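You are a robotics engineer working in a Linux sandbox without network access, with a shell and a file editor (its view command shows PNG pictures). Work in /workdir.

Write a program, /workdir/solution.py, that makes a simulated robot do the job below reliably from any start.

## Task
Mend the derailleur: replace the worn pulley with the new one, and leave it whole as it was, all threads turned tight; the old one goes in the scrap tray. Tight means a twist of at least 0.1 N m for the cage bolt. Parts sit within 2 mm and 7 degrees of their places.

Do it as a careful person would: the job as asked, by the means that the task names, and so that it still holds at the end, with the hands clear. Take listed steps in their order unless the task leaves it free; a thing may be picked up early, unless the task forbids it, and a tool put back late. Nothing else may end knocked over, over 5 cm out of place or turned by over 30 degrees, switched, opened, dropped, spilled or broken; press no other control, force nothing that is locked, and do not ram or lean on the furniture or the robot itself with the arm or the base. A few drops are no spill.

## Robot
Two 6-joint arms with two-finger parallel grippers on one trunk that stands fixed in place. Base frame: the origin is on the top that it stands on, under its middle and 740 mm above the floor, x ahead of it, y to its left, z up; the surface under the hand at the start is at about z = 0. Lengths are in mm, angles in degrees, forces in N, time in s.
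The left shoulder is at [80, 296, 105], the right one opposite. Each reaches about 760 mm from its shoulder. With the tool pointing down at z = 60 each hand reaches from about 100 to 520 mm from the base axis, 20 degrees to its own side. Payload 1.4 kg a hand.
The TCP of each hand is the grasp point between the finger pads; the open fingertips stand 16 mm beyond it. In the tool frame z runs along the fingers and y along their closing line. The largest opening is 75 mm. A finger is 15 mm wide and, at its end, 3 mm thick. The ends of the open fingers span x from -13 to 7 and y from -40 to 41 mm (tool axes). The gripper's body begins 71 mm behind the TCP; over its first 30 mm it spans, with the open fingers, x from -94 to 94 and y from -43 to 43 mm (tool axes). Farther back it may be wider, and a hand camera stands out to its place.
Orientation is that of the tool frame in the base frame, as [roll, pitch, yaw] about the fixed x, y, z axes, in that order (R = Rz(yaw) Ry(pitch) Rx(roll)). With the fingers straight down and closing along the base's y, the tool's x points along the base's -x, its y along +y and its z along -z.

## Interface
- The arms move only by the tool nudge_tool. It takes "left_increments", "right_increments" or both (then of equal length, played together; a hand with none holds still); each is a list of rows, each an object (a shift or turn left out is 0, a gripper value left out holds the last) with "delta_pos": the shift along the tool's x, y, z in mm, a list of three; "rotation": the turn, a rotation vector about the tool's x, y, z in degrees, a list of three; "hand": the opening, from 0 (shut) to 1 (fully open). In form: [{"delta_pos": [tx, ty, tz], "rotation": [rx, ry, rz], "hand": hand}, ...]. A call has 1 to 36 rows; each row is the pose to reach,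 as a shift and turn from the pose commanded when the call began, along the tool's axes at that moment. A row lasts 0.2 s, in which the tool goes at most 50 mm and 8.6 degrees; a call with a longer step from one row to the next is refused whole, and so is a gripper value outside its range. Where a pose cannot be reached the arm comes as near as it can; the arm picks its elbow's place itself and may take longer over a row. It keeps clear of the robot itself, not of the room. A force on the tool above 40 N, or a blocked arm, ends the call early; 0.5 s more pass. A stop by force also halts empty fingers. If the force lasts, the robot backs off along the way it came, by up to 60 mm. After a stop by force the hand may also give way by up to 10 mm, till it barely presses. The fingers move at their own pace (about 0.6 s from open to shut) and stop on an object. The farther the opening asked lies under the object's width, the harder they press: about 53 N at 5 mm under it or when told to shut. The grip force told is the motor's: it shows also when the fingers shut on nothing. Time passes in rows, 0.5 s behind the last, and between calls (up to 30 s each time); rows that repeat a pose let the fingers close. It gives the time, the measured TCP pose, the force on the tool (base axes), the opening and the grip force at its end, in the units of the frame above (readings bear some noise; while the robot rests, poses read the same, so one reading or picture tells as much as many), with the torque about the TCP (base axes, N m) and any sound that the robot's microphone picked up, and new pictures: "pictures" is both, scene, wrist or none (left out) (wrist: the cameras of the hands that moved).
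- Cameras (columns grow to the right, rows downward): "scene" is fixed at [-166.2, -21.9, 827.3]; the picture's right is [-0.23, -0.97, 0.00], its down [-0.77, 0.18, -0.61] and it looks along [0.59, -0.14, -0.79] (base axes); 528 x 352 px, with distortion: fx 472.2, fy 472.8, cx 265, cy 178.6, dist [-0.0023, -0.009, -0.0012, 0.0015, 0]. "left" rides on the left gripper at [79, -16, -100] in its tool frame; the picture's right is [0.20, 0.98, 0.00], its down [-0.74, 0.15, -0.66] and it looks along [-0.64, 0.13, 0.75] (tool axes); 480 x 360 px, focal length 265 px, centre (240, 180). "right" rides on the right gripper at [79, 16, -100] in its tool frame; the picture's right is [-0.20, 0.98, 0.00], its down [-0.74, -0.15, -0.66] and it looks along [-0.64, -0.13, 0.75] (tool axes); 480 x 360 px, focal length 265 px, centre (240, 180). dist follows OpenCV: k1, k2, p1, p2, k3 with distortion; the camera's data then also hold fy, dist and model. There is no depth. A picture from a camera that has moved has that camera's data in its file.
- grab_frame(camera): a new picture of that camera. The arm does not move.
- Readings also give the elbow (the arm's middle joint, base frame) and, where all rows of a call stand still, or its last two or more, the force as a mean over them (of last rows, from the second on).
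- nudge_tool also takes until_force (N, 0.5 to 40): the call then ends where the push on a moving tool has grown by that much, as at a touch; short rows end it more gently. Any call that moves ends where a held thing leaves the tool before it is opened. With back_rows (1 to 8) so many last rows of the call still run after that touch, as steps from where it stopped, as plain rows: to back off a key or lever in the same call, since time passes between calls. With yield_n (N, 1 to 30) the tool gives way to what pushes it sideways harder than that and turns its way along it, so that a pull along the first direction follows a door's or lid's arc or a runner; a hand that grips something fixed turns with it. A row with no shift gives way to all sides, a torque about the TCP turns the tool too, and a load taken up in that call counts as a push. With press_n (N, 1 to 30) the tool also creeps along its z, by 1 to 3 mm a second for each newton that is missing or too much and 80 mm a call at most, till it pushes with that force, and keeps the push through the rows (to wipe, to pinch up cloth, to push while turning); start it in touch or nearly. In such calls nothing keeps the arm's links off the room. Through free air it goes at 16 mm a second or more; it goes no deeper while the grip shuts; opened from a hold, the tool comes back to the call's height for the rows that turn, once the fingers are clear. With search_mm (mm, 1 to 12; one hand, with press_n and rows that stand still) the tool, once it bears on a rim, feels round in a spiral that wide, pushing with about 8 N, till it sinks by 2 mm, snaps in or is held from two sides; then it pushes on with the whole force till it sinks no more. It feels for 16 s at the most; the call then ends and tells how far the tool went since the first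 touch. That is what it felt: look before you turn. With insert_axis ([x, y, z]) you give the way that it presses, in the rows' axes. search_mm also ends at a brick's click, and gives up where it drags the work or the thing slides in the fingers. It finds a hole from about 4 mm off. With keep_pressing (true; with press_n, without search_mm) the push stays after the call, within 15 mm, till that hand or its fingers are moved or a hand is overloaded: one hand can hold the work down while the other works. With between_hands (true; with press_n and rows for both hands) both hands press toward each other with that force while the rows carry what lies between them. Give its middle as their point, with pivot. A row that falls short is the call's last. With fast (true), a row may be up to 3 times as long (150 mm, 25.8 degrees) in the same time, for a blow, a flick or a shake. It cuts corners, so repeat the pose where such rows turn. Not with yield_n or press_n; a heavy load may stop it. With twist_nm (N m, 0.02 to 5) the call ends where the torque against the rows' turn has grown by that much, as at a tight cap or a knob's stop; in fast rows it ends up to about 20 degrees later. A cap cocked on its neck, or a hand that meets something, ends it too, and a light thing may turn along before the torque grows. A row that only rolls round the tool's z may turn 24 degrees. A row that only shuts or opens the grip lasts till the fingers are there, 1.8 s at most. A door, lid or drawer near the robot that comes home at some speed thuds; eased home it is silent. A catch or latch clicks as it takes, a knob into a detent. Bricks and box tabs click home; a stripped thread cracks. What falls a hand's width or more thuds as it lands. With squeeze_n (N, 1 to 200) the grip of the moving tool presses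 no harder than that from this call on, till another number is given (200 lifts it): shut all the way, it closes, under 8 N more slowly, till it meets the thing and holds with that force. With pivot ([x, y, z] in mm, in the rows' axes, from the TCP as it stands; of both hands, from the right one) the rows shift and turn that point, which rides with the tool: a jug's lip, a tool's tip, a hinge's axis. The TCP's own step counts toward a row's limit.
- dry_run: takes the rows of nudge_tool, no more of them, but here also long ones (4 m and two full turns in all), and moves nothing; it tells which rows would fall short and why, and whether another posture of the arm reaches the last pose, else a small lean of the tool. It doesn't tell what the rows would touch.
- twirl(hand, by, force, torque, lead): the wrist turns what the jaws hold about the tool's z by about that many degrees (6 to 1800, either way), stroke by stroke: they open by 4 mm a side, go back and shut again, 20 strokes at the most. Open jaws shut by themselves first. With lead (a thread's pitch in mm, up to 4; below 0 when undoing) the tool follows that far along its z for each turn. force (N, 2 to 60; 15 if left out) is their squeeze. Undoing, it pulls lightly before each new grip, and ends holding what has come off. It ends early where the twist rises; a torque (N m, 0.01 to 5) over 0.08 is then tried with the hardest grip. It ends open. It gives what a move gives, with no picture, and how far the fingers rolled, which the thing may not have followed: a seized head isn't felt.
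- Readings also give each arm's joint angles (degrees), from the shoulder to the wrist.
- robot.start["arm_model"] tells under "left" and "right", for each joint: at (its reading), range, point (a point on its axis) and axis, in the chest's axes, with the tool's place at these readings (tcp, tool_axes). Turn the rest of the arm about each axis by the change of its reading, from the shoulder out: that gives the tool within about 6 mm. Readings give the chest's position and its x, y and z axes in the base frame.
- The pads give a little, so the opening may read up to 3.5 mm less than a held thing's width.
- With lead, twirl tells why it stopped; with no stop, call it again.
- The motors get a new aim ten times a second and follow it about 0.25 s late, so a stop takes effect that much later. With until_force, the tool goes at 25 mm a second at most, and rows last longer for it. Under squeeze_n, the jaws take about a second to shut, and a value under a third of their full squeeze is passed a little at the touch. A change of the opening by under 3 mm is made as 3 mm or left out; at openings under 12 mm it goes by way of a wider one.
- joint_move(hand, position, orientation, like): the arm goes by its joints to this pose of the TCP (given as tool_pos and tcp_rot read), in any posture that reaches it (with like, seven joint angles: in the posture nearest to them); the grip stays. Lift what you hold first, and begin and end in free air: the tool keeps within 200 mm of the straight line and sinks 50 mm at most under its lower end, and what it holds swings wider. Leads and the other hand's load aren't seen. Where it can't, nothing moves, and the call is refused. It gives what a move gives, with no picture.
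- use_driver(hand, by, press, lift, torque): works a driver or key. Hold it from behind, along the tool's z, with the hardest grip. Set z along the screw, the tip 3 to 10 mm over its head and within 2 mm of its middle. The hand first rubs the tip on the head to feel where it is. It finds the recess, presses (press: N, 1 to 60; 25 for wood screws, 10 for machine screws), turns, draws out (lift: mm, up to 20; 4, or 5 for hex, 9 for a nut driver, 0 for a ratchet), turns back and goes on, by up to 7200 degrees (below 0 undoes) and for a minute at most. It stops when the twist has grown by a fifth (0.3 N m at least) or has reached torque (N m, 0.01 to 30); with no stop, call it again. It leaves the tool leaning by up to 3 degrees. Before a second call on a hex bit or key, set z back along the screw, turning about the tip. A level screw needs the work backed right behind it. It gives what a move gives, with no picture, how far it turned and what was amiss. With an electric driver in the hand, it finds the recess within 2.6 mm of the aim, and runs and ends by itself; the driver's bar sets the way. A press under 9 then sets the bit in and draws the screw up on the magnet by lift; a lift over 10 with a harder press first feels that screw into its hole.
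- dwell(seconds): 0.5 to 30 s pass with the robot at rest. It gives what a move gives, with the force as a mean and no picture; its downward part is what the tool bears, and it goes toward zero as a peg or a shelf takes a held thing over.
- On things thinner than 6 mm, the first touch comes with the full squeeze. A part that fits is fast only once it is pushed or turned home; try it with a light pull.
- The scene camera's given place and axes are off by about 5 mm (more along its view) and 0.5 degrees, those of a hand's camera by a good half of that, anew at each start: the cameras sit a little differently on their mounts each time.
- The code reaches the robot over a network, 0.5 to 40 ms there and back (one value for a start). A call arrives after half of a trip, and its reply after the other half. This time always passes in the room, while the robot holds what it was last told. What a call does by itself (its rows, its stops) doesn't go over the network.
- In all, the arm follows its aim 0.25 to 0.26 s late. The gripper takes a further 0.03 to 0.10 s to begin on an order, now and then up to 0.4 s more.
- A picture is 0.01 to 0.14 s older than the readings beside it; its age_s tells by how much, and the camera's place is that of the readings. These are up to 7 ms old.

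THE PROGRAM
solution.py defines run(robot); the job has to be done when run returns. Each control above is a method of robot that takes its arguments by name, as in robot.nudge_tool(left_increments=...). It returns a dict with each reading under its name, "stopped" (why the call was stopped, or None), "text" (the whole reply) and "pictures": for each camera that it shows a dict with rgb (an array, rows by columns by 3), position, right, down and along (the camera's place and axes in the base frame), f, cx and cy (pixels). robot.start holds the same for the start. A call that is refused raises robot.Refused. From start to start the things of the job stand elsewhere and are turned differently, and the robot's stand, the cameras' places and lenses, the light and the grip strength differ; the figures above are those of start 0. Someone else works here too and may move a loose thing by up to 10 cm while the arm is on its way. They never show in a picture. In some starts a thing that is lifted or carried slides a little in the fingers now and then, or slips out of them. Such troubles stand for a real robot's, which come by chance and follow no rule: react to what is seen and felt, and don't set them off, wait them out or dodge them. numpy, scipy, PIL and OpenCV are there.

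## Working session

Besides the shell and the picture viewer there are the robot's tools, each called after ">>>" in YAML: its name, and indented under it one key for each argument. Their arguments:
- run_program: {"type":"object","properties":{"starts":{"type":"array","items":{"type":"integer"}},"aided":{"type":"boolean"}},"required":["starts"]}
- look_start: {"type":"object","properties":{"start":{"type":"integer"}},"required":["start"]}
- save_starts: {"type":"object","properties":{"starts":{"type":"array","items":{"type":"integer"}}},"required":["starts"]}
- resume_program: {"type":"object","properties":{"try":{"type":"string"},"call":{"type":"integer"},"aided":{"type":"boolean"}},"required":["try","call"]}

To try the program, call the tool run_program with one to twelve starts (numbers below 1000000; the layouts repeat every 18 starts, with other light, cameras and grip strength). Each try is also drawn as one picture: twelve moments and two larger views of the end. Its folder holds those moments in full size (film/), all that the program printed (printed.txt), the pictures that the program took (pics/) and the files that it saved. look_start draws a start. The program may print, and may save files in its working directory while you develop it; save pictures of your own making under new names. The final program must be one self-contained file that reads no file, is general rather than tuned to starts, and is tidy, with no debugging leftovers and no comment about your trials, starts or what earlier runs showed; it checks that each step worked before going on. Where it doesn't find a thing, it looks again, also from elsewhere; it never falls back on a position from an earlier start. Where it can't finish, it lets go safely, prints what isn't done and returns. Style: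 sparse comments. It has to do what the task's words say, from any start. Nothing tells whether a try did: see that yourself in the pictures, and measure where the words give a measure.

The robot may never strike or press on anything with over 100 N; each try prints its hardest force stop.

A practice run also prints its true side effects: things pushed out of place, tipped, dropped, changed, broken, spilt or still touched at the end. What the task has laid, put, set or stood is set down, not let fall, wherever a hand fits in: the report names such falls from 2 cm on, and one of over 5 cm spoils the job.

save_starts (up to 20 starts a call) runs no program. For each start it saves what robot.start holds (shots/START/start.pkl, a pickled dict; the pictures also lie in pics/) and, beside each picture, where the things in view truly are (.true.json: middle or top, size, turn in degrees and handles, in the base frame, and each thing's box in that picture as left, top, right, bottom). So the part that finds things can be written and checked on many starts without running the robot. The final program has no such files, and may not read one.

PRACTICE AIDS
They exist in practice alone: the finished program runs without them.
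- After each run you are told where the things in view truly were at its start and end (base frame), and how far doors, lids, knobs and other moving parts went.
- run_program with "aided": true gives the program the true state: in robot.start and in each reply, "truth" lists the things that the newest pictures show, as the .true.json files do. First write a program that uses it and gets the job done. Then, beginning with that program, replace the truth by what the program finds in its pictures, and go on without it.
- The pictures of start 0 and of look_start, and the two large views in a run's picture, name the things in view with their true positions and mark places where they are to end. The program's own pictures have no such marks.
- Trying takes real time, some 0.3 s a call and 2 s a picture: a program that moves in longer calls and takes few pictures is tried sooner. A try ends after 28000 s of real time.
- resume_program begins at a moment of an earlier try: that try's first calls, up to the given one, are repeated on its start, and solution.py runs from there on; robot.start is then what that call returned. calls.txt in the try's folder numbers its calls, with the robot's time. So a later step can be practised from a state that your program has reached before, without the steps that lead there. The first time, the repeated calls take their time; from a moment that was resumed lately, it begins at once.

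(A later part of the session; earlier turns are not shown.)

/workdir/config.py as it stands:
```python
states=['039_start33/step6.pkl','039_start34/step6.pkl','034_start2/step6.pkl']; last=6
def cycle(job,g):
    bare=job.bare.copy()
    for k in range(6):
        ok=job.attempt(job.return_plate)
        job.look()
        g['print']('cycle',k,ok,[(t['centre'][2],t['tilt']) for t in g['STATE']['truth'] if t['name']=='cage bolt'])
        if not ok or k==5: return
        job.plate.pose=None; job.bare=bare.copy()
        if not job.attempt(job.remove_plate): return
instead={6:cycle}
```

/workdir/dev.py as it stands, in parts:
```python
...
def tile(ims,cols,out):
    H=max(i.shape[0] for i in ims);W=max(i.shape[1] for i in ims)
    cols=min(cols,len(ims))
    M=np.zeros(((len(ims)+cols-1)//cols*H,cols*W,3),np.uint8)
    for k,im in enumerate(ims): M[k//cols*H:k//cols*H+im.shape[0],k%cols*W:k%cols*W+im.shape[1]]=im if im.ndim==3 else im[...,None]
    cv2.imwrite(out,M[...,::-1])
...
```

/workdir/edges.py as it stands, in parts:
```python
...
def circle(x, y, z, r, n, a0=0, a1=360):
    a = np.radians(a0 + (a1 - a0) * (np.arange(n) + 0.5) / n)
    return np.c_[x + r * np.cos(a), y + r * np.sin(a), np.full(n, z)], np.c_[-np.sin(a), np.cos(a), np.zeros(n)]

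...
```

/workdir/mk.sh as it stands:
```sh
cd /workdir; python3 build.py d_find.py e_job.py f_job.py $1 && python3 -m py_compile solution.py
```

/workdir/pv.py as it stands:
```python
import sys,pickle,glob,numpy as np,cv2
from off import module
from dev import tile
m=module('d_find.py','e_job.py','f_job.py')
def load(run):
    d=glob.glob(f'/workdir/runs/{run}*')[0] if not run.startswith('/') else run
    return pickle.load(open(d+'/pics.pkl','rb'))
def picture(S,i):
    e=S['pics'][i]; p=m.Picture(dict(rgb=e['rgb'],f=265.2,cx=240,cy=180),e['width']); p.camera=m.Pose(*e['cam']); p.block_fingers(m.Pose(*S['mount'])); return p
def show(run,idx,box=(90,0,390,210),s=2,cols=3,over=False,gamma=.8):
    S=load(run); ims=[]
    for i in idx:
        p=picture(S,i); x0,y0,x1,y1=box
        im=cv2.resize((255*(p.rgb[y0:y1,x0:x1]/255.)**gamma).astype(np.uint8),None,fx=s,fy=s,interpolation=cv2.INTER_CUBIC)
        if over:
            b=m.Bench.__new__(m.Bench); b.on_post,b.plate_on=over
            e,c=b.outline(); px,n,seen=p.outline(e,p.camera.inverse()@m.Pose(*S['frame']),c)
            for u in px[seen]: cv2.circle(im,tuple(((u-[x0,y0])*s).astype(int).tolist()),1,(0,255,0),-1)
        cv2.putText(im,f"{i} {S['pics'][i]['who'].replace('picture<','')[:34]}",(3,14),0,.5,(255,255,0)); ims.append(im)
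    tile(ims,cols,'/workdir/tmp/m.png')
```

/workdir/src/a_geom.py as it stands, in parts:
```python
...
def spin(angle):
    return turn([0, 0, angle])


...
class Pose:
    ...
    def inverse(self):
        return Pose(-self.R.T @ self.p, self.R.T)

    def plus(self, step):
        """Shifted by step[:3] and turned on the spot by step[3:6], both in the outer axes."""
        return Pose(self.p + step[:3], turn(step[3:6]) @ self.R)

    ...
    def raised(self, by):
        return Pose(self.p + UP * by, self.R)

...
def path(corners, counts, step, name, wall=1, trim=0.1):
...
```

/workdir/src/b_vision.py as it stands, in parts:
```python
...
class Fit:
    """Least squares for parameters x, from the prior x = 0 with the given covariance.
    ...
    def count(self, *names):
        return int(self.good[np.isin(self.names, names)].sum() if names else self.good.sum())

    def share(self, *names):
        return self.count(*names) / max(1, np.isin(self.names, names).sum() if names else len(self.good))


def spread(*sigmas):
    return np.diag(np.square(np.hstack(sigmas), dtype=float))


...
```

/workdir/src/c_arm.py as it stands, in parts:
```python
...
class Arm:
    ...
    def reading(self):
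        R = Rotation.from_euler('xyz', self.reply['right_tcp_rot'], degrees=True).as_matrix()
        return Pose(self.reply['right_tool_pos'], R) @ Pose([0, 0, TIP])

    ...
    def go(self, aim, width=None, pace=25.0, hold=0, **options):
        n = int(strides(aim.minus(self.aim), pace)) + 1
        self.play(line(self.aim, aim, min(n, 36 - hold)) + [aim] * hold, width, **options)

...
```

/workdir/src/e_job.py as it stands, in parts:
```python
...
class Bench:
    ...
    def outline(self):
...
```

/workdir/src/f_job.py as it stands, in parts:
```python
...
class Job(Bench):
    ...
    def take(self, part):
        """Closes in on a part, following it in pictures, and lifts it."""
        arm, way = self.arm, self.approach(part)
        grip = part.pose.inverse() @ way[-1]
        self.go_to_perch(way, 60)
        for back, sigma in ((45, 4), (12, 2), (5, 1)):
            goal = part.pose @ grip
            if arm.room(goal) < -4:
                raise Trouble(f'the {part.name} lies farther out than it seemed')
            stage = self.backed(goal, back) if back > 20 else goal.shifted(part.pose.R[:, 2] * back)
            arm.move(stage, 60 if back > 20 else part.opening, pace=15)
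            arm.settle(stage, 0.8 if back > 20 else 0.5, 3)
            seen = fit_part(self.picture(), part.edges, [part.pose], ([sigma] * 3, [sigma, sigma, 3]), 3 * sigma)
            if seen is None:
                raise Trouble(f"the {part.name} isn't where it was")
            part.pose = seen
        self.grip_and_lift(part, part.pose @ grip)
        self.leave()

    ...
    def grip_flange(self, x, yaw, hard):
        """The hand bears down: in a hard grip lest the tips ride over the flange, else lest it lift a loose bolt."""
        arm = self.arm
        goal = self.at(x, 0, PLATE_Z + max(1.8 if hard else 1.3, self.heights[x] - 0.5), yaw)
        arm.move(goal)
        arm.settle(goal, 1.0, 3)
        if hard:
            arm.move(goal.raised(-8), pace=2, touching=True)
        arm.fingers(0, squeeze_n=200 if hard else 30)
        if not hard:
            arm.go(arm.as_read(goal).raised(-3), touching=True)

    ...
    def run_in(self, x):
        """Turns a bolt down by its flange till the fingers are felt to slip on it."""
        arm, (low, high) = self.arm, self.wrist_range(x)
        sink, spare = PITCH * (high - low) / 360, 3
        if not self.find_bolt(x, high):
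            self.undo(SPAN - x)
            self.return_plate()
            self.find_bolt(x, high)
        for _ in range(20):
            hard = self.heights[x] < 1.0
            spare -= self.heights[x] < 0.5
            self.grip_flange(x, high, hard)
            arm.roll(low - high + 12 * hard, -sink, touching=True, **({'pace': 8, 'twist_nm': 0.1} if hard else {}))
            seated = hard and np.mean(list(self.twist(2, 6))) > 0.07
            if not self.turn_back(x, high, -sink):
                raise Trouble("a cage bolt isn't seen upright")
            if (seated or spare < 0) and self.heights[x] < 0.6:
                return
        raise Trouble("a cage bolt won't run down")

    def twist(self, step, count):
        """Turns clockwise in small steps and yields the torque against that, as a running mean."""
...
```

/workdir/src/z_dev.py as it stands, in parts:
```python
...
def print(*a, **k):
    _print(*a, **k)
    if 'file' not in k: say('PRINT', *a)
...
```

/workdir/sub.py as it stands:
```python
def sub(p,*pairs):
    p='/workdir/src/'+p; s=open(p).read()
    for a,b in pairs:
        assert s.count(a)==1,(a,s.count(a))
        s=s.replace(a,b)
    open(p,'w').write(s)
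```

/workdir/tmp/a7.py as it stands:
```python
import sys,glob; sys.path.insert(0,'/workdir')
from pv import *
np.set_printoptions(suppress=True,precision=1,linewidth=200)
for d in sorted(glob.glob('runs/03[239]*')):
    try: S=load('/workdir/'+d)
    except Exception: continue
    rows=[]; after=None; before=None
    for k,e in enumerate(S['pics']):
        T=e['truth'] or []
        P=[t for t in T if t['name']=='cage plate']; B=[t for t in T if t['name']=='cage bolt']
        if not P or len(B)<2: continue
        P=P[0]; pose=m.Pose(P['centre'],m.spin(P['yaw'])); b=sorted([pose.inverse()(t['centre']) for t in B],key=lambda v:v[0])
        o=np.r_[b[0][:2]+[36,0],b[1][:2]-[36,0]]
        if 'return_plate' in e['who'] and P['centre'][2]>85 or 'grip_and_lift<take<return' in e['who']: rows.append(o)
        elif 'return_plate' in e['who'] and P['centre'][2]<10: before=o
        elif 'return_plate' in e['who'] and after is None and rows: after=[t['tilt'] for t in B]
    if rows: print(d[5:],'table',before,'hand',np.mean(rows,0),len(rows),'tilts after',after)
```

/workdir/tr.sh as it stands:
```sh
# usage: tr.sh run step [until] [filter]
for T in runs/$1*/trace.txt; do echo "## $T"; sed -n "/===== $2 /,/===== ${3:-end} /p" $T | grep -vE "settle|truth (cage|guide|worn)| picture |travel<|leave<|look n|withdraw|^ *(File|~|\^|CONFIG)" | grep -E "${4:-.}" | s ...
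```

```bash
cd /workdir; grep -E "put_on|truth cage" runs/041_start33/trace.txt | sed 's/go<move<//; s/  */ /g; s/\[ /[/g; s/<return_plate<cycle//' | cut -c1-130 | sed -n '1,60p'; sed -i "s/runs\/03\[239\]\*/runs\/04[12]*/" tmp/a7.py
```

```text
 truth cage plate [41. -89.1 7. ] -30.0 0
 truth cage bolt [6.4 -96.9 7. ] -20.0 0
 truth cage bolt [76.4 -79.2 7. ] -57.0 0
 truth cage plate [39.6 -90.5 22. ] -30.0 1
 truth cage bolt [6.4 -98.3 17. ] -20.0 1
 truth cage bolt [75.7 -79.9 16. ] -56.0 1
460 543s travel<put_on 7 [36.9 -1.2 107.6 -0. 0.2 -0.6] F [0.0, 0.1, 0.1] Mz 0.0 w 4.0 
461 picture 5 picture<look<put_on
 truth cage plate [36.8 -1.4 111. ] -45.0 0
 truth cage bolt [2.1 0.7 106. ] -35.0 0
 truth cage bolt [74.2 0.7 105. ] -72.0 0
462 544s move<servo<put_on<return_plate 1 [34.5 0.6 89.1 0. 0.5 -0.1] F [-2.6, -0.2, -1.0] Mz 0.06 w 4.0 
463 545s move<settle<servo<put_on<return_plate 1 [35. 0.6 89.7 0.3 0.3 -0.2] F [3.5, -0.8, 1.0] Mz 0.0 w 4.0 
464 546s move<settle<servo<put_on<return_plate 1 [35.7 0.2 90.3 -0. 0. -0.2] F [-2.9, -0.9, -1.7] Mz -0.01 w 4.0 
465 547s move<settle<servo<put_on<return_plate 1 [37. -0.5 90.2 0.4 0.2 -0.3] F [-0.3, 0.2, -0.3] Mz -0.02 w 4.0 
466 547s move<settle<servo<put_on<return_plate 1 [36.1 -0.3 89.4 0. 0.4 -0.2] F [-1.4, 0.2, -1.6] Mz 0.03 w 4.0 
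467 picture 6 picture<look<servo<put_on<return_plate
 truth cage plate [36.1 -0.7 93. ] -45.0 1
 truth cage bolt [1.4 1.4 88. ] -35.0 1
 truth cage bolt [73.5 1.4 87. ] -71.0 1
468 548s move<servo<put_on<return_plate 1 [36.4 0.4 87.2 -0.1 0.2 -0.5] F [2.4, -1.0, 0.8] Mz 0.07 w 4.0 
469 549s move<settle<servo<put_on<return_plate 1 [36. -0.2 87. 0.2 0.5 -0.1] F [-0.1, 0.7, 0.4] Mz -0.04 w 4.0 
470 picture 7 picture<look<servo<put_on<return_plate
 truth cage plate [35.4 0. 90. ] -45.0 1
 truth cage bolt [1.4 1.4 85. ] -35.0 1
 truth cage bolt [73.5 1.4 84. ] -72.0 1
471 550s move<settle<put_on<return_plate 4 [34.4 -0.6 80.8 -0.2 0.2 -0.4] F [1.6, -0.1, 1.4] Mz 0.0 w 4.0 
472 551s move<settle<put_on<return_plate 2 [36. 0. 81.5 -0.2 0.3 -0.5] F [-1.9, -1.7, -2.1] Mz -0.01 w 4.0 
473 552s move<put_on 1 [38.1 1.2 81.6 0.1 0.4 -0.4] F [-0.9, 0.4, -0.5] Mz 0.0 w 4.0 
474 553s move<put_on 1 [36.3 1.8 81.6 0.2 0.4 -0.3] F [0.8, -0.5, -0.9] Mz 0.03 w 4.0 
475 553s move<put_on 1 [35.3 -0.2 81.6 0.1 0.3 -0.3] F [3.1, 0.5, -0.3] Mz 0.0 w 4.0 
476 554s move<put_on 1 [35.6 -1. 81.6 0.1 0.3 -0.3] F [1.2, 0.7, 0.3] Mz -0.02 w 4.0 
477 555s move<put_on 1 [36.8 -1.2 81.9 0.1 0.2 -0.3] F [1.4, -0.5, 0.5] Mz -0.03 w 4.0 
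478 556s move<put_on 1 [38.4 0.2 81.3 -0.1 0.4 -0.3] F [-3.4, -0.2, -1.3] Mz 0.0 w 4.0 
479 556s move<put_on 1 [37.9 0.9 81.4 0. 0.4 -0.2] F [-2.7, 1.2, -1.1] Mz -0.04 w 4.0 
480 557s move<settle<put_on<return_plate 1 [35.8 -0.1 80.8 0.1 0.3 -0.2] F [1.2, 0.4, 0.4] Mz 0.0 w 4.0 
481 559s move<put_on 6 [36.5 0.2 79.9 0.4 0.1 -0.2] F [1.9, -0.2, 5.6] Mz -0.01 w 4.0 
482 566s wiggle<put_on 36 [35.9 0.2 77.4 0.2 -0. -0.1] F [-0.3, -0.6, -0.5] Mz -0.03 w 4.0 
483 568s move<put_on 4 [36.3 0.3 77.3 0.4 0.3 -0.4] F [0.3, 0.4, 2.8] Mz 0.0 w 4.0 
484 576s wiggle<put_on 36 [36.5 -0.4 77.3 0.5 -0. 0. ] F [0.4, 0.4, 1.7] Mz 0.01 w 4.0 
485 576s move<put_on 2 [35.5 0.8 77.1 0.5 0.1 -0.3] F [-0.4, -0.7, 4.1] Mz -0.02 w 4.0 
486 584s wiggle<put_on 36 [36.4 0.3 77.3 0.5 0.1 -0.2] F [0.8, 0.6, 3.1] Mz -0.02 w 4.0 
487 585s move<put_on 2 [36.5 0.1 77.4 0.5 -0. -0.2] F [1.2, 0.2, 3.6] Mz 0.02 w 4.0 
488 593s wiggle<put_on 36 [36.8 -0.1 77.3 0.5 0.2 -0.3] F [1.4, 0.6, 2.2] Mz 0.0 w 4.0 
489 594s move<put_on 3 [36.6 0.1 77.1 0.5 0.1 -0.3] F [0.6, -0.4, 4.6] Mz -0.02 w 4.0 
490 595s fingers<release<put_on 3 [36.8 0.3 76.9 0.7 -0. -0.3] F [0.5, 0.2, 3.1] Mz -0.01 w 13.9 
491 597s shift<put_on 5 [34.7 -0.6 93.1 0.1 0.5 -0.2] F [-1.4, 0.6, -0.7] Mz 0.01 w 13.9 
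 truth cage plate [35.4 -1.4 80. ] -45.0 0
 truth cage bolt [-0.7 -0.7 79. ] -35.0 0
 truth cage bolt [70.7 0. 79. ] -72.0 0
 truth cage plate [36.1 -0.7 80. ] -45.0 0
 truth cage plate [35.4 -1.4 80. ] -45.0 1
 truth cage plate [34.6 -0.7 98. ] -45.0 1
 truth cage bolt [-0.7 -0.7 93. ] -35.0 1
 truth cage bolt [70.7 -1.4 92. ] -72.0 1
 truth cage plate [-84.9 -39.6 7. ] 45.0 0
 truth cage bolt [-84.9 -76.4 7. ] 55.0 0
 truth cage bolt [-84.9 -4.2 7. ] 18.0 0
 truth cage plate [-86.3 -43.8 22. ] 45.0 1
 truth cage bolt [-84.9 -77.8 17. ] 55.0 1
```

```bash
cd /workdir; grep -n -B14 -A3 "isn't where it was" runs/039_start29/trace.txt runs/039_start33/trace.txt | grep -v "settle" | sed 's/go<move<//; s/  */ /g; s/\[ /[/g; s/runs\/039_//; s/\/trace.txt//' | cut -c1-170
```

```text
start29-408-280 369s move<leave<approach<take 4 [-199.9 40.5 102.5 1. -0.4 91.1] F [-0.2, 0.8, -1.2] Mz 0.03 w 60.0 
start29-409-281 372s travel<approach<take<fit_new 11 [32.9 -54. 124.2 -0. -0.3 44.4] F [0.0, -0.7, -0.5] Mz 0.03 w 60.0 
start29-410-282 374s travel<approach<take<fit_new 10 [187.1 100.4 115.1 20.6 -21.3 44.2] F [-3.6, -0.4, -1.8] Mz 0.0 w 60.0 
start29-411-283 picture 50 picture<approach<take<fit_new
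start29-412- spots [231.6 143. 12. ]
start29-413- spots [177.3 95.6 70. ] [174.5 98.4 70. ] [182.9 95.5 70. ]
start29-414- fit_part n 49 0.98 new [237.7 145.6 1.1] axis [0.8 0.5] yaw 41.2
start29-415- plan [240.4 148. 11.3] axis [-25.6 -22.2] yaw 41.2
start29-416-284 378s travel<take<fit_new 1 [191.6 104.1 102.7 22.7 -26. 41.1] F [5.2, 0.5, 1.3] Mz 0.06 w 60.0 
start29-417-285 379s move<take<fit_new 5 [220.7 131.2 50. 23. -26.6 41.1] F [-2.8, -0.3, 0.8] Mz -0.03 w 60.0 
start29-419-287 picture 51 picture<take<fit_new
start29-420- truth new pulley [183.8 137.2 5. ] -53.0 0
start29-421- fit_part n 2 0.04 new None
start29:422:PRINT Setback: the new pulley isn't where it was.
start29-423-288 381s fingers<get_clear 3 [221.7 131. 48. 23. -26.8 41.1] F [-0.3, -0.2, 0.2] Mz -0.01 w 60.0 
start29-424-289 383s move<leave<get_clear 4 [202.7 114.6 84. 23.2 -26.8 41.3] F [2.0, -0.2, 1.3] Mz 0.01 w 60.0 
start29-425-290 384s move<leave<get_clear 3 [187.5 101.4 109.9 23.2 -26.6 41.3] F [0.6, 0.0, 0.2] Mz -0.03 w 60.0 
--
start33-437-307 picture 55 picture<take<fit_new
start33-438- fit_part n 47 0.94 new [248.5 101.8 12. ] axis [-0. -0.] yaw 52.1
start33-439-308 391s move<take<fit_new 3 [249.6 104.8 35.8 30.8 -23.8 52. ] F [-1.4, 0.9, 0.0] Mz 0.01 w 36.1 
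start33-443-312 picture 56 picture<take<fit_new
start33-444- fit_part n 31 0.62 new [248. 101.1 12.6] axis [-0.2 -0.5] yaw 52.4
start33-445-313 394s move<take<fit_new 1 [250.1 104.4 27.4 31.3 -23.8 52.1] F [1.4, 0.1, 1.7] Mz -0.02 w 36.1 
start33-449-317 picture 57 picture<take<fit_new
start33-450- fit_part n 25 0.56 new None
start33:451:PRINT Setback: the new pulley isn't where it was.
start33-452-318 398s fingers<get_clear 3 [250.6 103.8 27.5 31.3 -24.1 52.3] F [0.9, -0.7, -1.4] Mz 0.0 w 36.1 
start33-453-319 399s move<leave<get_clear 4 [232.3 80.2 59.5 31.3 -24.4 52.4] F [3.3, -0.3, 1.5] Mz -0.01 w 36.1 
start33-454-320 401s move<leave<get_clear 6 [208. 48.5 109.8 31.1 -23.7 52.3] F [1.6, 0.6, 0.7] Mz -0.04 w 36.1 
--
start33-466-327 picture 59 picture<take<fit_new
start33-467- fit_part n 46 0.92 new [248.1 101.8 12. ] axis [0.1 0.2] yaw 51.9
start33-468-328 413s move<take<fit_new 3 [252.8 105.9 34. 30.5 -24.4 52. ] F [2.7, -1.3, 0.3] Mz -0.03 w 37.6 
start33-472-332 picture 60 picture<take<fit_new
start33-473- fit_part n 32 0.64 new [248.5 101.1 13.3] axis [-0.3 -0.4] yaw 52.2
start33-474-333 416s move<take<fit_new 1 [250. 103.6 28.4 31.2 -23.8 52. ] F [1.1, -0.1, 0.1] Mz 0.0 w 37.6 
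start33-478-337 picture 61 picture<take<fit_new
start33-479- fit_part n 27 0.54 new None
start33:480:PRINT Setback: the new pulley isn't where it was.
start33-481-338 419s fingers<get_clear 3 [252. 104.8 28.8 31.6 -24.4 52.2] F [1.6, -0.2, -0.1] Mz 0.02 w 37.6 
start33-482-339 420s move<leave<get_clear 4 [233.4 82.8 63.9 31.8 -24.8 52. ] F [3.6, 0.1, -0.7] Mz -0.04 w 37.6 
start33-483-340 422s move<leave<get_clear 6 [210.5 49.6 110.3 31.5 -24.3 52.5] F [2.3, -0.8, 0.5] Mz -0.01 w 37.6 
```

```bash
cd /workdir; cat > tmp/a9.py <<'EOF'
import sys; sys.path.insert(0,'/workdir')
from pv import *
np.set_printoptions(suppress=True,precision=1,linewidth=200)
S=load('039_start33'); F=m.Pose(*S['frame']); ims=[]
for i in (55,56,57,61):
    p=picture(S,i); g=F@m.Pose([248.3,101.4,12.3],m.spin(52.2))
    view=p.camera.inverse()
    fit=m.Fit(lambda x:[(p,m.NEW,view@g.plus(x),())],m.spread([1]*3,[1,1,3]),3)
    px,n,seen=p.outline(m.NEW,view@g.plus(fit.x))
    c=px.mean(0).astype(int); x0,y0=max(0,c[0]-80),max(0,c[1]-65); s=4
    im=cv2.resize((255*(p.rgb[y0:y0+130,x0:x0+160]/255.)**.8).astype(np.uint8),None,fx=s,fy=s,interpolation=cv2.INTER_CUBIC)
    for u,ok in zip(px[seen],list(fit.good)+[0]*9): cv2.circle(im,tuple(((u-[x0,y0])*s).astype(int).tolist()),2,(0,255,0) if ok else (0,100,255),-1)
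    print(fit.count(),fit.share(),fit.x); ims.append(im)
tile(ims,2,'/workdir/tmp/m.png')
EOF
python3 tmp/a9.py; grep -n -B6 -A4 "force" runs/039_start30/trace.txt | sed 's/go<move<//; s/  */ /g; s/\[ /[/g' | cut -c1-220 | head -40; grep -n -B8 -A3 "gripped well" runs/039_start30/trace.txt | sed 's/go<move<//; s/  */ /g; s/\[ /[/g' | cut -c1-200
```

```text
47 0.94 [ 0.1  0.1 -0.2  0.  -0.  -0.1]
32 0.64 [-0.2 -0.   0.2  0.  -0.5  0. ]
26 0.5652173913043478 [ 0.1 -0.2  0.8 -0.1 -0.7 -0.6]
28 0.5490196078431373 [-0.6 -2.2  0.6 -0.2 -0.6 -0.9]
807-570 728s fingers<grip_flange<run_in 3 [72.2 -0.3 75.5 0.5 -0.2 169.5] F [0.4, 0.7, 2.9] Mz -0.02 w 11.9 
808-571 734s roll<run_in 29 [72.8 -1.4 76.9 0.5 -0.3 57. ] F [-0.9, 0.4, 0.4] Mz 0.04 w 11.9 stopped in row 15 (right hand): the torque grew by the amount asked; the commanded pose is now the measured one 
809-572 736s roll<twist<run_in 4 [72.8 -1.1 76.4 0.6 -0.4 55.6] F [-1.0, -0.5, 0.8] Mz 0.13 w 11.9 
810-573 737s roll<twist<run_in 4 [73.2 -1.2 76.5 0.6 -0.4 53.9] F [-0.8, -0.5, -0.4] Mz 0.12 w 11.9 
811-574 738s roll<twist<run_in 4 [72.9 -1. 76.5 0.5 -0.5 51.9] F [0.1, 0.4, 0.0] Mz 0.14 w 11.9 
812-575 740s roll<twist<run_in 4 [72.9 -1.3 76.8 0.6 -0.4 50. ] F [-0.8, 0.2, -0.5] Mz 0.13 w 11.9 
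813:576 740s roll<twist<run_in 4 [71.9 -1.3 78.6 0.5 -0.3 49.8] F [0.7, 0.3, 1.0] Mz -0.09 w 6.4 stopped in row 1 (right hand): the force on the tool passed its limit at 40 N (the readings are from after the stop); the c
814-577 742s roll<twist<run_in 4 [72. -1.5 78.6 0.5 -0.4 48. ] F [0.4, -0.1, -0.6] Mz -0.15 w 6.4 
815-578 743s fingers<turn_back<run_in 3 [71.7 -1.4 78.7 0.5 -0.4 48. ] F [0.1, 0.6, 0.1] Mz 0.0 w 21.2 
816-579 744s move<turn_back<run_in 1 [73.1 -1.1 92.2 0.4 -1. 48.8] F [0.1, 0.2, -1.9] Mz -0.01 w 21.2 
817-580 746s roll<turn_back<run_in 8 [73.3 -0.5 93.8 0.3 -1.5 170.8] F [-1.0, 0.3, 0.4] Mz 0.0 w 21.2 
428- fit_part n 49 1.0 new [267. 173.6 2. ] axis [-0.1 -0.2] yaw 65.3
429-298 388s move<settle<grip_and_lift<take<fit_new 1 [267.9 175.7 12.8 21.4 -21. 45.4] F [1.0, -0.1, 0.3] Mz 0.0 w 36.2 
430-299 389s move<settle<grip_and_lift<take<fit_new 1 [270.5 176.2 13.9 21.5 -21.1 45.3] F [-5.0, -0.3, -0.9] Mz -0.03 w 36.2 
431-300 390s move<settle<grip_and_lift<take<fit_new 1 [268.8 176.6 13.6 21.5 -21. 45.4] F [1.7, 0.3, -0.4] Mz 0.0 w 36.2 
432-301 391s move<grip_and_lift<take<fit_new 4 [270.3 176.6 12.5 21.7 -21.5 44.9] F [1.1, 0.6, 2.9] Mz -0.01 w 36.2 
433-302 392s shift<grip_and_lift<take<fit_new 1 [270.5 175.9 13.3 21.8 -21.5 44.9] F [3.6, -0.1, -0.8] Mz -0.03 w 36.2 
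434-303 394s fingers<grip_and_lift<take<fit_new 3 [270.7 177.2 16.5 22.2 -21.8 45. ] F [0.4, 0.2, 1.7] Mz 0.0 w 0.0 
435-304 396s fingers<grip_and_lift<take<fit_new 3 [270.5 177.3 16.6 22.3 -21.8 44.9] F [-0.3, 0.5, -0.2] Mz -0.01 w 36.0 
436:PRINT Setback: the new pulley wasn't gripped well.
437-305 397s fingers<get_clear 3 [270.5 177.3 16.6 22.3 -21.8 44.9] F [-1.7, -0.4, -0.6] Mz -0.01 w 36.0 
438-306 398s move<leave<get_clear 5 [254.9 160.9 54.5 22. -21.9 44.8] F [1.6, 0.5, 0.9] Mz 0.0 w 36.0 
439-307 400s move<leave<get_clear 6 [230.3 135.6 109.1 22.3 -21.7 44.9] F [1.3, -1.1, -1.6] Mz 0.0 w 36.0 
```

View /workdir/tmp/m.png

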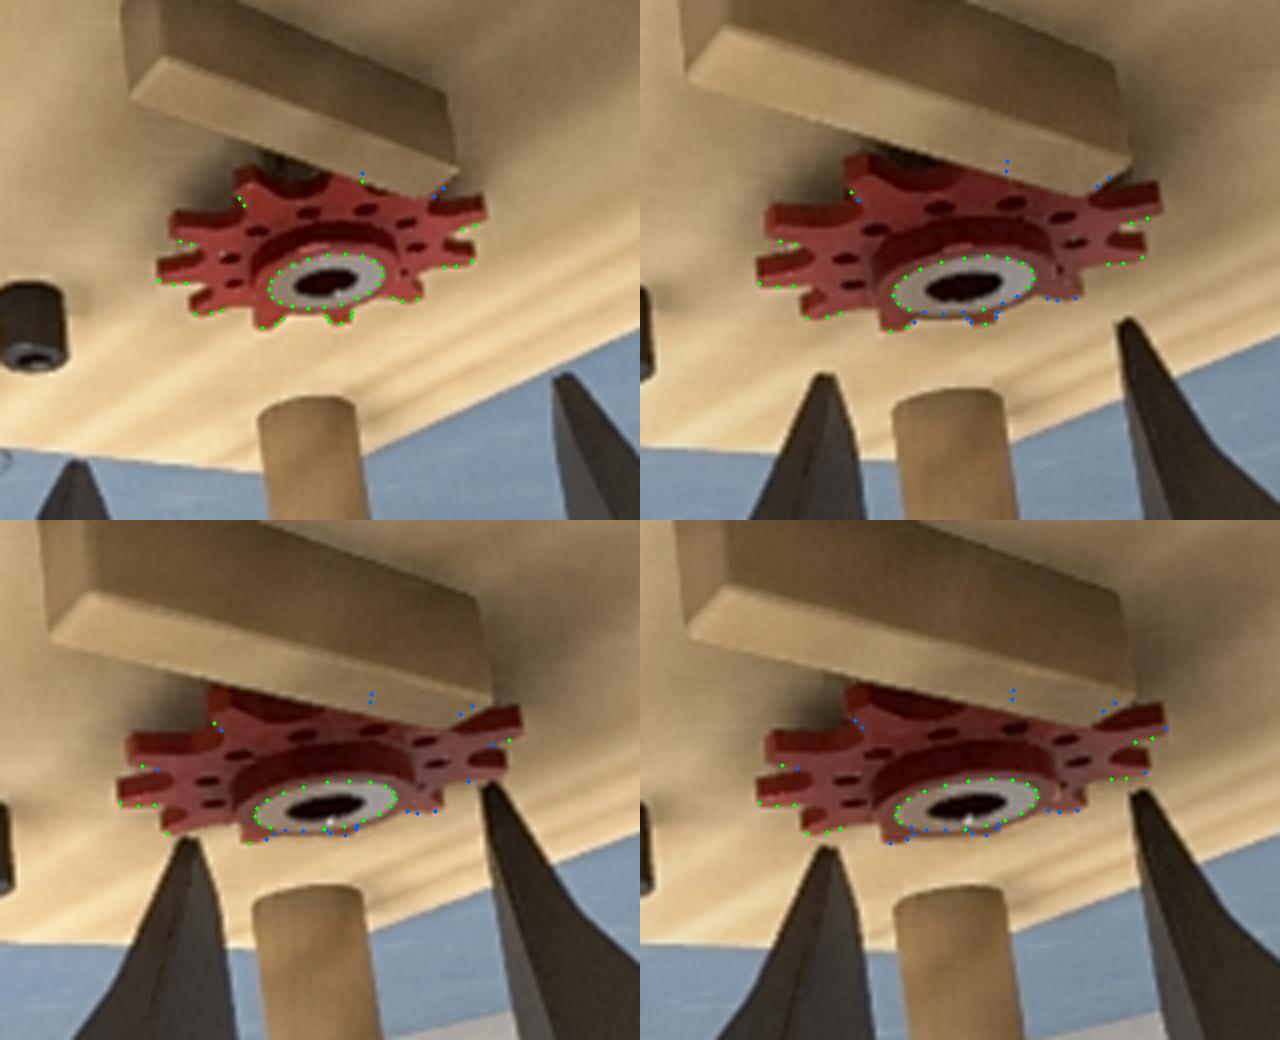

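```bash
cd /workdir; python3 - <<'EOF'
from sub import sub
sub('f_job.py',
("([sigma] * 3, [sigma, sigma, 3]), 3 * sigma)","([sigma] * 3, [sigma, sigma, 3]), 3 * sigma, 18, 0.45)"),
('''            seated = hard and np.mean(list(self.twist(2, 6))) > 0.07
''','''            if hard:
                arm.go(arm.reading.raised(-6), touching=True)
            seated = hard and np.mean(list(self.twist(2, 6))) > 0.07
'''))
EOF
sh mk.sh z_dev.py; : > config.py
```

```text
(no output)
```

>>> run_program:
  starts: [36,37,39,40,42,44,45,46,49,50,51,53]
  aided: true

```text
start 36: the simulator could not run this start; take another

start 37: the simulator could not run this start; take another

start 39: the simulator could not run this start; take another

start 40: the program ran to its end; ended at 1249 s after 916 calls; force stops 0; side effects: none; picture: runs/043_start40/film.png
truly, at the start (base frame, mm): guide pulley middle [341.0, -203.0, 67.0], turned -45.0 degrees; new pulley middle [604.0, -416.0, 17.0], turned -34.0 degrees; cage plate middle [366.0, -228.0, 80.0], turned -45.0 degrees; cage bolt middle [341.0, -202.0, 75.0], turned -45.0 degrees; cage bolt middle [392.0, -253.0, 75.0], turned -45.0 degrees; worn pulley middle [392.0, -254.0, 67.0], turned -45.0 degrees; scrap tray top [225.0, -30.0, 4.0], turned -45.0 degrees; derailleur parts board middle [550.0, -446.0, 26.0], turned -81.0 degrees; hex driver middle [600.0, -509.0, 84.0], turned -81.0 degrees; scrap tray middle [225.0, -30.0, 13.0], turned -45.0 degrees; derailleur leaflet middle [602.0, 13.0, 133.0], turned -39.0 degrees
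truly, at the end (base frame, mm): guide pulley middle [341.0, -203.0, 67.0], turned -45.0 degrees; new pulley middle [392.0, -254.0, 67.0], turned -5.0 degrees; cage plate middle [366.0, -227.0, 80.0], turned -45.0 degrees; cage bolt middle [341.0, -202.0, 75.0], turned -123.0 degrees; cage bolt middle [392.0, -253.0, 75.0], turned -107.0 degrees; worn pulley middle [228.0, -32.0, 9.0], turned 16.0 degrees; scrap tray top [225.0, -30.0, 4.0], turned -45.0 degrees; derailleur parts board middle [550.0, -446.0, 26.0], turned -81.0 degrees; scrap tray middle [225.0, -30.0, 13.0], turned -45.0 degrees; hex driver middle [600.0, -509.0, 84.0], turned -81.0 degrees; derailleur leaflet middle [602.0, 13.0, 133.0], turned -39.0 degrees
A cage bolt holds a twist of 0.17 N m.
A cage bolt holds a twist of 0.16 N m.
ran through

start 42: the program ran to its end; ended at 1041 s after 747 calls; force stops 0; side effects: none; picture: runs/043_start42/film.png
truly, at the start (base frame, mm): guide pulley middle [306.0, -238.0, 67.0], turned -45.0 degrees; new pulley middle [274.0, -368.0, 5.0], turned -166.0 degrees; cage plate middle [331.0, -263.0, 80.0], turned -45.0 degrees; cage bolt middle [356.0, -288.0, 75.0], turned -45.0 degrees; worn pulley middle [357.0, -289.0, 67.0], turned -45.0 degrees; scrap tray top [190.0, -65.0, 4.0], turned -45.0 degrees; derailleur parts board middle [596.0, -371.0, 26.0], turned -41.0 degrees; hex driver middle [675.0, -387.0, 84.0], turned -41.0 degrees; derailleur leaflet middle [585.0, -59.0, 133.0], turned -44.0 degrees; scrap tray middle [190.0, -65.0, 13.0], turned -45.0 degrees
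truly, at the end (base frame, mm): guide pulley middle [306.0, -238.0, 67.0], turned -45.0 degrees; new pulley middle [356.0, -289.0, 67.0], turned -141.0 degrees; cage plate middle [331.0, -263.0, 80.0], turned -45.0 degrees; cage bolt middle [305.0, -238.0, 75.0], turned -137.0 degrees; cage bolt middle [356.0, -288.0, 75.0], turned -106.0 degrees; scrap tray middle [190.0, -65.0, 13.0], turned -45.0 degrees; derailleur parts board middle [596.0, -371.0, 26.0], turned -41.0 degrees; derailleur leaflet middle [585.0, -59.0, 133.0], turned -44.0 degrees; hex driver middle [675.0, -387.0, 84.0], turned -41.0 degrees
A cage bolt holds a twist of 0.16 N m.
A cage bolt holds a twist of 0.18 N m.
ran through

start 44: the program ran to its end; ended at 1074 s after 790 calls; force stops 0; side effects: none; picture: runs/043_start44/film.png
truly, at the start (base frame, mm): guide pulley middle [341.0, -203.0, 67.0], turned -45.0 degrees; new pulley middle [291.0, -319.0, 5.0], turned -126.0 degrees; cage plate middle [366.0, -228.0, 80.0], turned -45.0 degrees; cage bolt middle [341.0, -202.0, 75.0], turned -45.0 degrees; cage bolt middle [392.0, -253.0, 75.0], turned -45.0 degrees; worn pulley middle [392.0, -254.0, 67.0], turned -45.0 degrees; scrap tray top [225.0, -30.0, 4.0], turned -45.0 degrees; derailleur parts board middle [585.0, -416.0, 26.0], turned -12.0 degrees; hex driver middle [662.0, -392.0, 84.0], turned -12.0 degrees; scrap tray middle [225.0, -30.0, 13.0], turned -45.0 degrees; derailleur leaflet middle [528.0, 23.0, 133.0], turned -50.0 degrees
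truly, at the end (base frame, mm): guide pulley middle [341.0, -203.0, 67.0], turned -45.0 degrees; new pulley middle [392.0, -254.0, 67.0], turned -102.0 degrees; cage plate middle [366.0, -228.0, 80.0], turned -46.0 degrees; cage bolt middle [341.0, -202.0, 75.0], turned -102.0 degrees; cage bolt middle [392.0, -253.0, 75.0], turned -93.0 degrees; worn pulley middle [226.0, -29.0, 9.0], turned 14.0 degrees; scrap tray top [225.0, -30.0, 4.0], turned -45.0 degrees; derailleur parts board middle [585.0, -416.0, 26.0], turned -12.0 degrees; scrap tray middle [225.0, -30.0, 13.0], turned -45.0 degrees; derailleur leaflet middle [528.0, 23.0, 133.0], turned -50.0 degrees; hex driver middle [662.0, -392.0, 84.0], turned -12.0 degrees
A cage bolt holds a twist of 0.15 N m.
A cage bolt holds a twist of 0.20 N m.
ran through

start 45: the program ran to its end; ended at 1125 s after 783 calls; force stops 1, the hardest at 40 N; side effects: none; picture: runs/043_start45/film.png
truly, at the start (base frame, mm): guide pulley middle [270.0, -273.0, 67.0], turned -45.0 degrees; new pulley middle [482.0, -320.0, 5.0], turned -40.0 degrees; cage plate middle [296.0, -298.0, 80.0], turned -45.0 degrees; worn pulley middle [321.0, -324.0, 67.0], turned -45.0 degrees; derailleur parts board middle [409.0, -526.0, 26.0], turned -73.0 degrees; hex driver middle [468.0, -581.0, 84.0], turned -73.0 degrees; derailleur leaflet middle [514.0, -10.0, 133.0], turned -49.0 degrees; scrap tray middle [154.0, -100.0, 13.0], turned -45.0 degrees
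truly, at the end (base frame, mm): guide pulley middle [270.0, -273.0, 67.0], turned -45.0 degrees; new pulley middle [321.0, -324.0, 67.0], turned -39.0 degrees; cage plate middle [296.0, -298.0, 80.0], turned -45.0 degrees; cage bolt middle [270.0, -273.0, 75.0], turned -76.0 degrees; cage bolt middle [321.0, -324.0, 75.0], turned -97.0 degrees; worn pulley middle [156.0, -93.0, 9.0], turned 34.0 degrees; scrap tray top [154.0, -100.0, 4.0], turned -45.0 degrees; derailleur parts board middle [409.0, -526.0, 26.0], turned -73.0 degrees; hex driver middle [468.0, -581.0, 84.0], turned -73.0 degrees; scrap tray middle [154.0, -100.0, 13.0], turned -45.0 degrees; derailleur leaflet middle [514.0, -10.0, 133.0], turned -49.0 degrees
A cage bolt holds a twist of 0.16 N m.
A cage bolt holds a twist of 0.16 N m.
ran through

start 46: the simulator could not run this start; take another

start 49: the program ran to its end; ended at 1186 s after 810 calls; force stops 0; side effects: none; picture: runs/043_start49/film.png
truly, at the start (base frame, mm): guide pulley middle [341.0, -273.0, 67.0], turned -45.0 degrees; new pulley middle [556.0, -308.0, 5.0], turned 40.0 degrees; cage plate middle [366.0, -298.0, 80.0], turned -45.0 degrees; cage bolt middle [341.0, -273.0, 75.0], turned -45.0 degrees; cage bolt middle [392.0, -324.0, 75.0], turned -45.0 degrees; worn pulley middle [392.0, -324.0, 67.0], turned -45.0 degrees; scrap tray top [225.0, -100.0, 4.0], turned -45.0 degrees; scrap tray middle [225.0, -100.0, 13.0], turned -45.0 degrees; derailleur leaflet middle [560.0, -52.0, 133.0], turned -48.0 degrees; derailleur parts board middle [523.0, -535.0, 26.0], turned -61.0 degrees; hex driver middle [591.0, -578.0, 84.0], turned -61.0 degrees
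truly, at the end (base frame, mm): guide pulley middle [341.0, -273.0, 67.0], turned -45.0 degrees; new pulley middle [392.0, -325.0, 67.0], turned -67.0 degrees; cage plate middle [367.0, -298.0, 80.0], turned -45.0 degrees; cage bolt middle [341.0, -273.0, 75.0], turned 65.0 degrees; worn pulley middle [226.0, -97.0, 9.0], turned 17.0 degrees; scrap tray top [225.0, -100.0, 4.0], turned -45.0 degrees; scrap tray middle [225.0, -100.0, 13.0], turned -45.0 degrees; derailleur leaflet middle [560.0, -52.0, 133.0], turned -48.0 degrees; derailleur parts board middle [523.0, -535.0, 26.0], turned -61.0 degrees; hex driver middle [591.0, -578.0, 84.0], turned -61.0 degrees
A cage bolt holds a twist of 0.15 N m.
A cage bolt holds a twist of 0.15 N m.
ran through

start 50: the program ran to its end; ended at 1118 s after 772 calls; force stops 0; side effects: none; picture: runs/043_start50/film.png
truly, at the start (base frame, mm): guide pulley middle [341.0, -203.0, 67.0], turned -45.0 degrees; new pulley middle [296.0, -323.0, 5.0], turned 93.0 degrees; cage plate middle [366.0, -228.0, 80.0], turned -45.0 degrees; cage bolt middle [341.0, -202.0, 75.0], turned -45.0 degrees; cage bolt middle [392.0, -253.0, 75.0], turned -45.0 degrees; worn pulley middle [392.0, -254.0, 67.0], turned -45.0 degrees; scrap tray top [225.0, -30.0, 4.0], turned -45.0 degrees; derailleur parts board middle [454.0, -421.0, 26.0], turned -46.0 degrees; hex driver middle [531.0, -443.0, 84.0], turned -46.0 degrees; scrap tray middle [225.0, -30.0, 13.0], turned -45.0 degrees; derailleur leaflet middle [649.0, -27.0, 133.0], turned -37.0 degrees
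truly, at the end (base frame, mm): guide pulley middle [341.0, -202.0, 67.0], turned -46.0 degrees; new pulley middle [391.0, -253.0, 67.0], turned 116.0 degrees; cage plate middle [366.0, -227.0, 80.0], turned -45.0 degrees; cage bolt middle [341.0, -202.0, 75.0], turned -128.0 degrees; cage bolt middle [392.0, -253.0, 75.0], turned -99.0 degrees; worn pulley middle [225.0, -29.0, 9.0], turned 16.0 degrees; scrap tray top [225.0, -30.0, 4.0], turned -45.0 degrees; derailleur parts board middle [454.0, -421.0, 26.0], turned -46.0 degrees; hex driver middle [531.0, -443.0, 84.0], turned -46.0 degrees; scrap tray middle [225.0, -30.0, 13.0], turned -45.0 degrees; derailleur leaflet middle [649.0, -27.0, 133.0], turned -37.0 degrees
A cage bolt holds a twist of 0.19 N m.
A cage bolt holds a twist of 0.15 N m.
ran through

start 51: the simulator could not run this start; take another

start 53: the program ran to its end; ended at 1042 s after 740 calls; force stops 0; side effects: none; picture: runs/043_start53/film.png
truly, at the start (base frame, mm): guide pulley middle [306.0, -238.0, 67.0], turned -45.0 degrees; new pulley middle [409.0, -255.0, 7.0], turned 2.0 degrees; cage plate middle [331.0, -263.0, 80.0], turned -45.0 degrees; cage bolt middle [305.0, -238.0, 75.0], turned -45.0 degrees; cage bolt middle [356.0, -288.0, 75.0], turned -45.0 degrees; worn pulley middle [357.0, -289.0, 67.0], turned -45.0 degrees; scrap tray top [190.0, -65.0, 4.0], turned -45.0 degrees; derailleur parts board middle [574.0, -433.0, 26.0], turned -21.0 degrees; derailleur leaflet middle [472.0, -16.0, 133.0], turned -43.0 degrees; scrap tray middle [190.0, -65.0, 13.0], turned -45.0 degrees
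truly, at the end (base frame, mm): guide pulley middle [306.0, -238.0, 67.0], turned -45.0 degrees; new pulley middle [357.0, -288.0, 67.0], turned 2.0 degrees; cage plate middle [331.0, -262.0, 80.0], turned -45.0 degrees; cage bolt middle [305.0, -238.0, 75.0], turned -142.0 degrees; cage bolt middle [356.0, -288.0, 75.0], turned -153.0 degrees; worn pulley middle [185.0, -63.0, 9.0], turned 30.0 degrees; scrap tray top [190.0, -65.0, 4.0], turned -45.0 degrees; derailleur leaflet middle [472.0, -16.0, 133.0], turned -43.0 degrees; scrap tray middle [190.0, -65.0, 13.0], turned -45.0 degrees; derailleur parts board middle [574.0, -433.0, 26.0], turned -21.0 degrees
A cage bolt holds a twist of 0.18 N m.
A cage bolt holds a twist of 0.13 N m.
ran through
```

```bash
cd /workdir; ls runs | grep 043; for s in 36 37 39 46 51; do ls runs/043_start$s 2>/dev/null | head -3; done; nproc; free -g; grep -n -B7 -A4 "passed its limit" runs/043_start45/trace.txt | sed 's/go<move<//; s/  */ /g; s/\[ /[/g' | cut -c1-200; grep -c Setback runs/043*/trace.txt
```

```text
043_start36
043_start37
043_start39
043_start40
043_start42
043_start44
043_start45
043_start46
043_start49
043_start50
043_start51
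043_start53
pics
printed.txt
solution.py
pics
printed.txt
solution.py
pics
printed.txt
solution.py
pics
printed.txt
solution.py
pics
printed.txt
solution.py
2
               total        used        free      shared  buff/cache   available
Mem:               3           0           3           0           0           3
Swap:              0           0           0
747- truth cage bolt [72.1 0. 75. ] -93.0 0
748- look n 49 0.89 corr [0.3 0.3 -0.3 0.4 -0. 0.1] at [68.5 -8.9 90.6 -1.7 -0. 157.4]
749- gauge n 19 1.0 expected -0.72 now -0.31
750-540 701s move<grip_flange<run_in 1 [71. -0.5 77.3 -0.4 0.3 157.5] F [-0.9, -0.4, -1.1] Mz 0.01 w 21.0 
751-541 702s move<settle<grip_flange<run_in 1 [72.3 -0.4 77.5 -0.1 0. 157.8] F [0.3, 0.4, 0.8] Mz -0.02 w 21.0 
752-542 704s move<grip_flange<run_in 5 [72.2 0.2 76. 0.4 -0.4 157.6] F [-1.4, 1.3, 4.3] Mz 0.03 w 21.0 
753-543 705s fingers<grip_flange<run_in 3 [73.1 -0.2 76.1 0.3 -0.7 157.6] F [-0.7, 0.0, 2.1] Mz -0.06 w 12.0 
754:544 707s roll<run_in 30 [80.9 -9. 79.1 -2. -3. 136.8] F [0.4, 0.3, 0.0] Mz 0.0 w 0.0 stopped in row 4 (right hand): the force on the tool passed its limit at 40 N (the readings are from after the 
755-545 708s run_in 1 [88.7 -15.4 82.9 -3.3 -5.9 136. ] F [0.9, 0.5, 0.8] Mz 0.0 w 0.0 
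756-546 709s roll<twist<run_in 4 [88.4 -15.5 83.8 -3.4 -5.8 134.4] F [-0.1, -0.1, -0.2] Mz 0.01 w 0.0 
757-547 711s roll<twist<run_in 4 [87.9 -15.8 82.9 -3.5 -5.7 132.4] F [-0.7, -0.5, 0.5] Mz -0.01 w 0.0 
758-548 712s roll<twist<run_in 4 [88.3 -16. 83.1 -3.4 -5.8 130.6] F [0.2, 0.3, -0.2] Mz 0.04 w 0.0 
runs/043_start36/trace.txt:0
runs/043_start37/trace.txt:0
runs/043_start39/trace.txt:0
runs/043_start40/trace.txt:0
runs/043_start42/trace.txt:0
runs/043_start44/trace.txt:0
runs/043_start45/trace.txt:0
runs/043_start46/trace.txt:1
runs/043_start49/trace.txt:0
runs/043_start50/trace.txt:0
runs/043_start51/trace.txt:0
runs/043_start53/trace.txt:0
```

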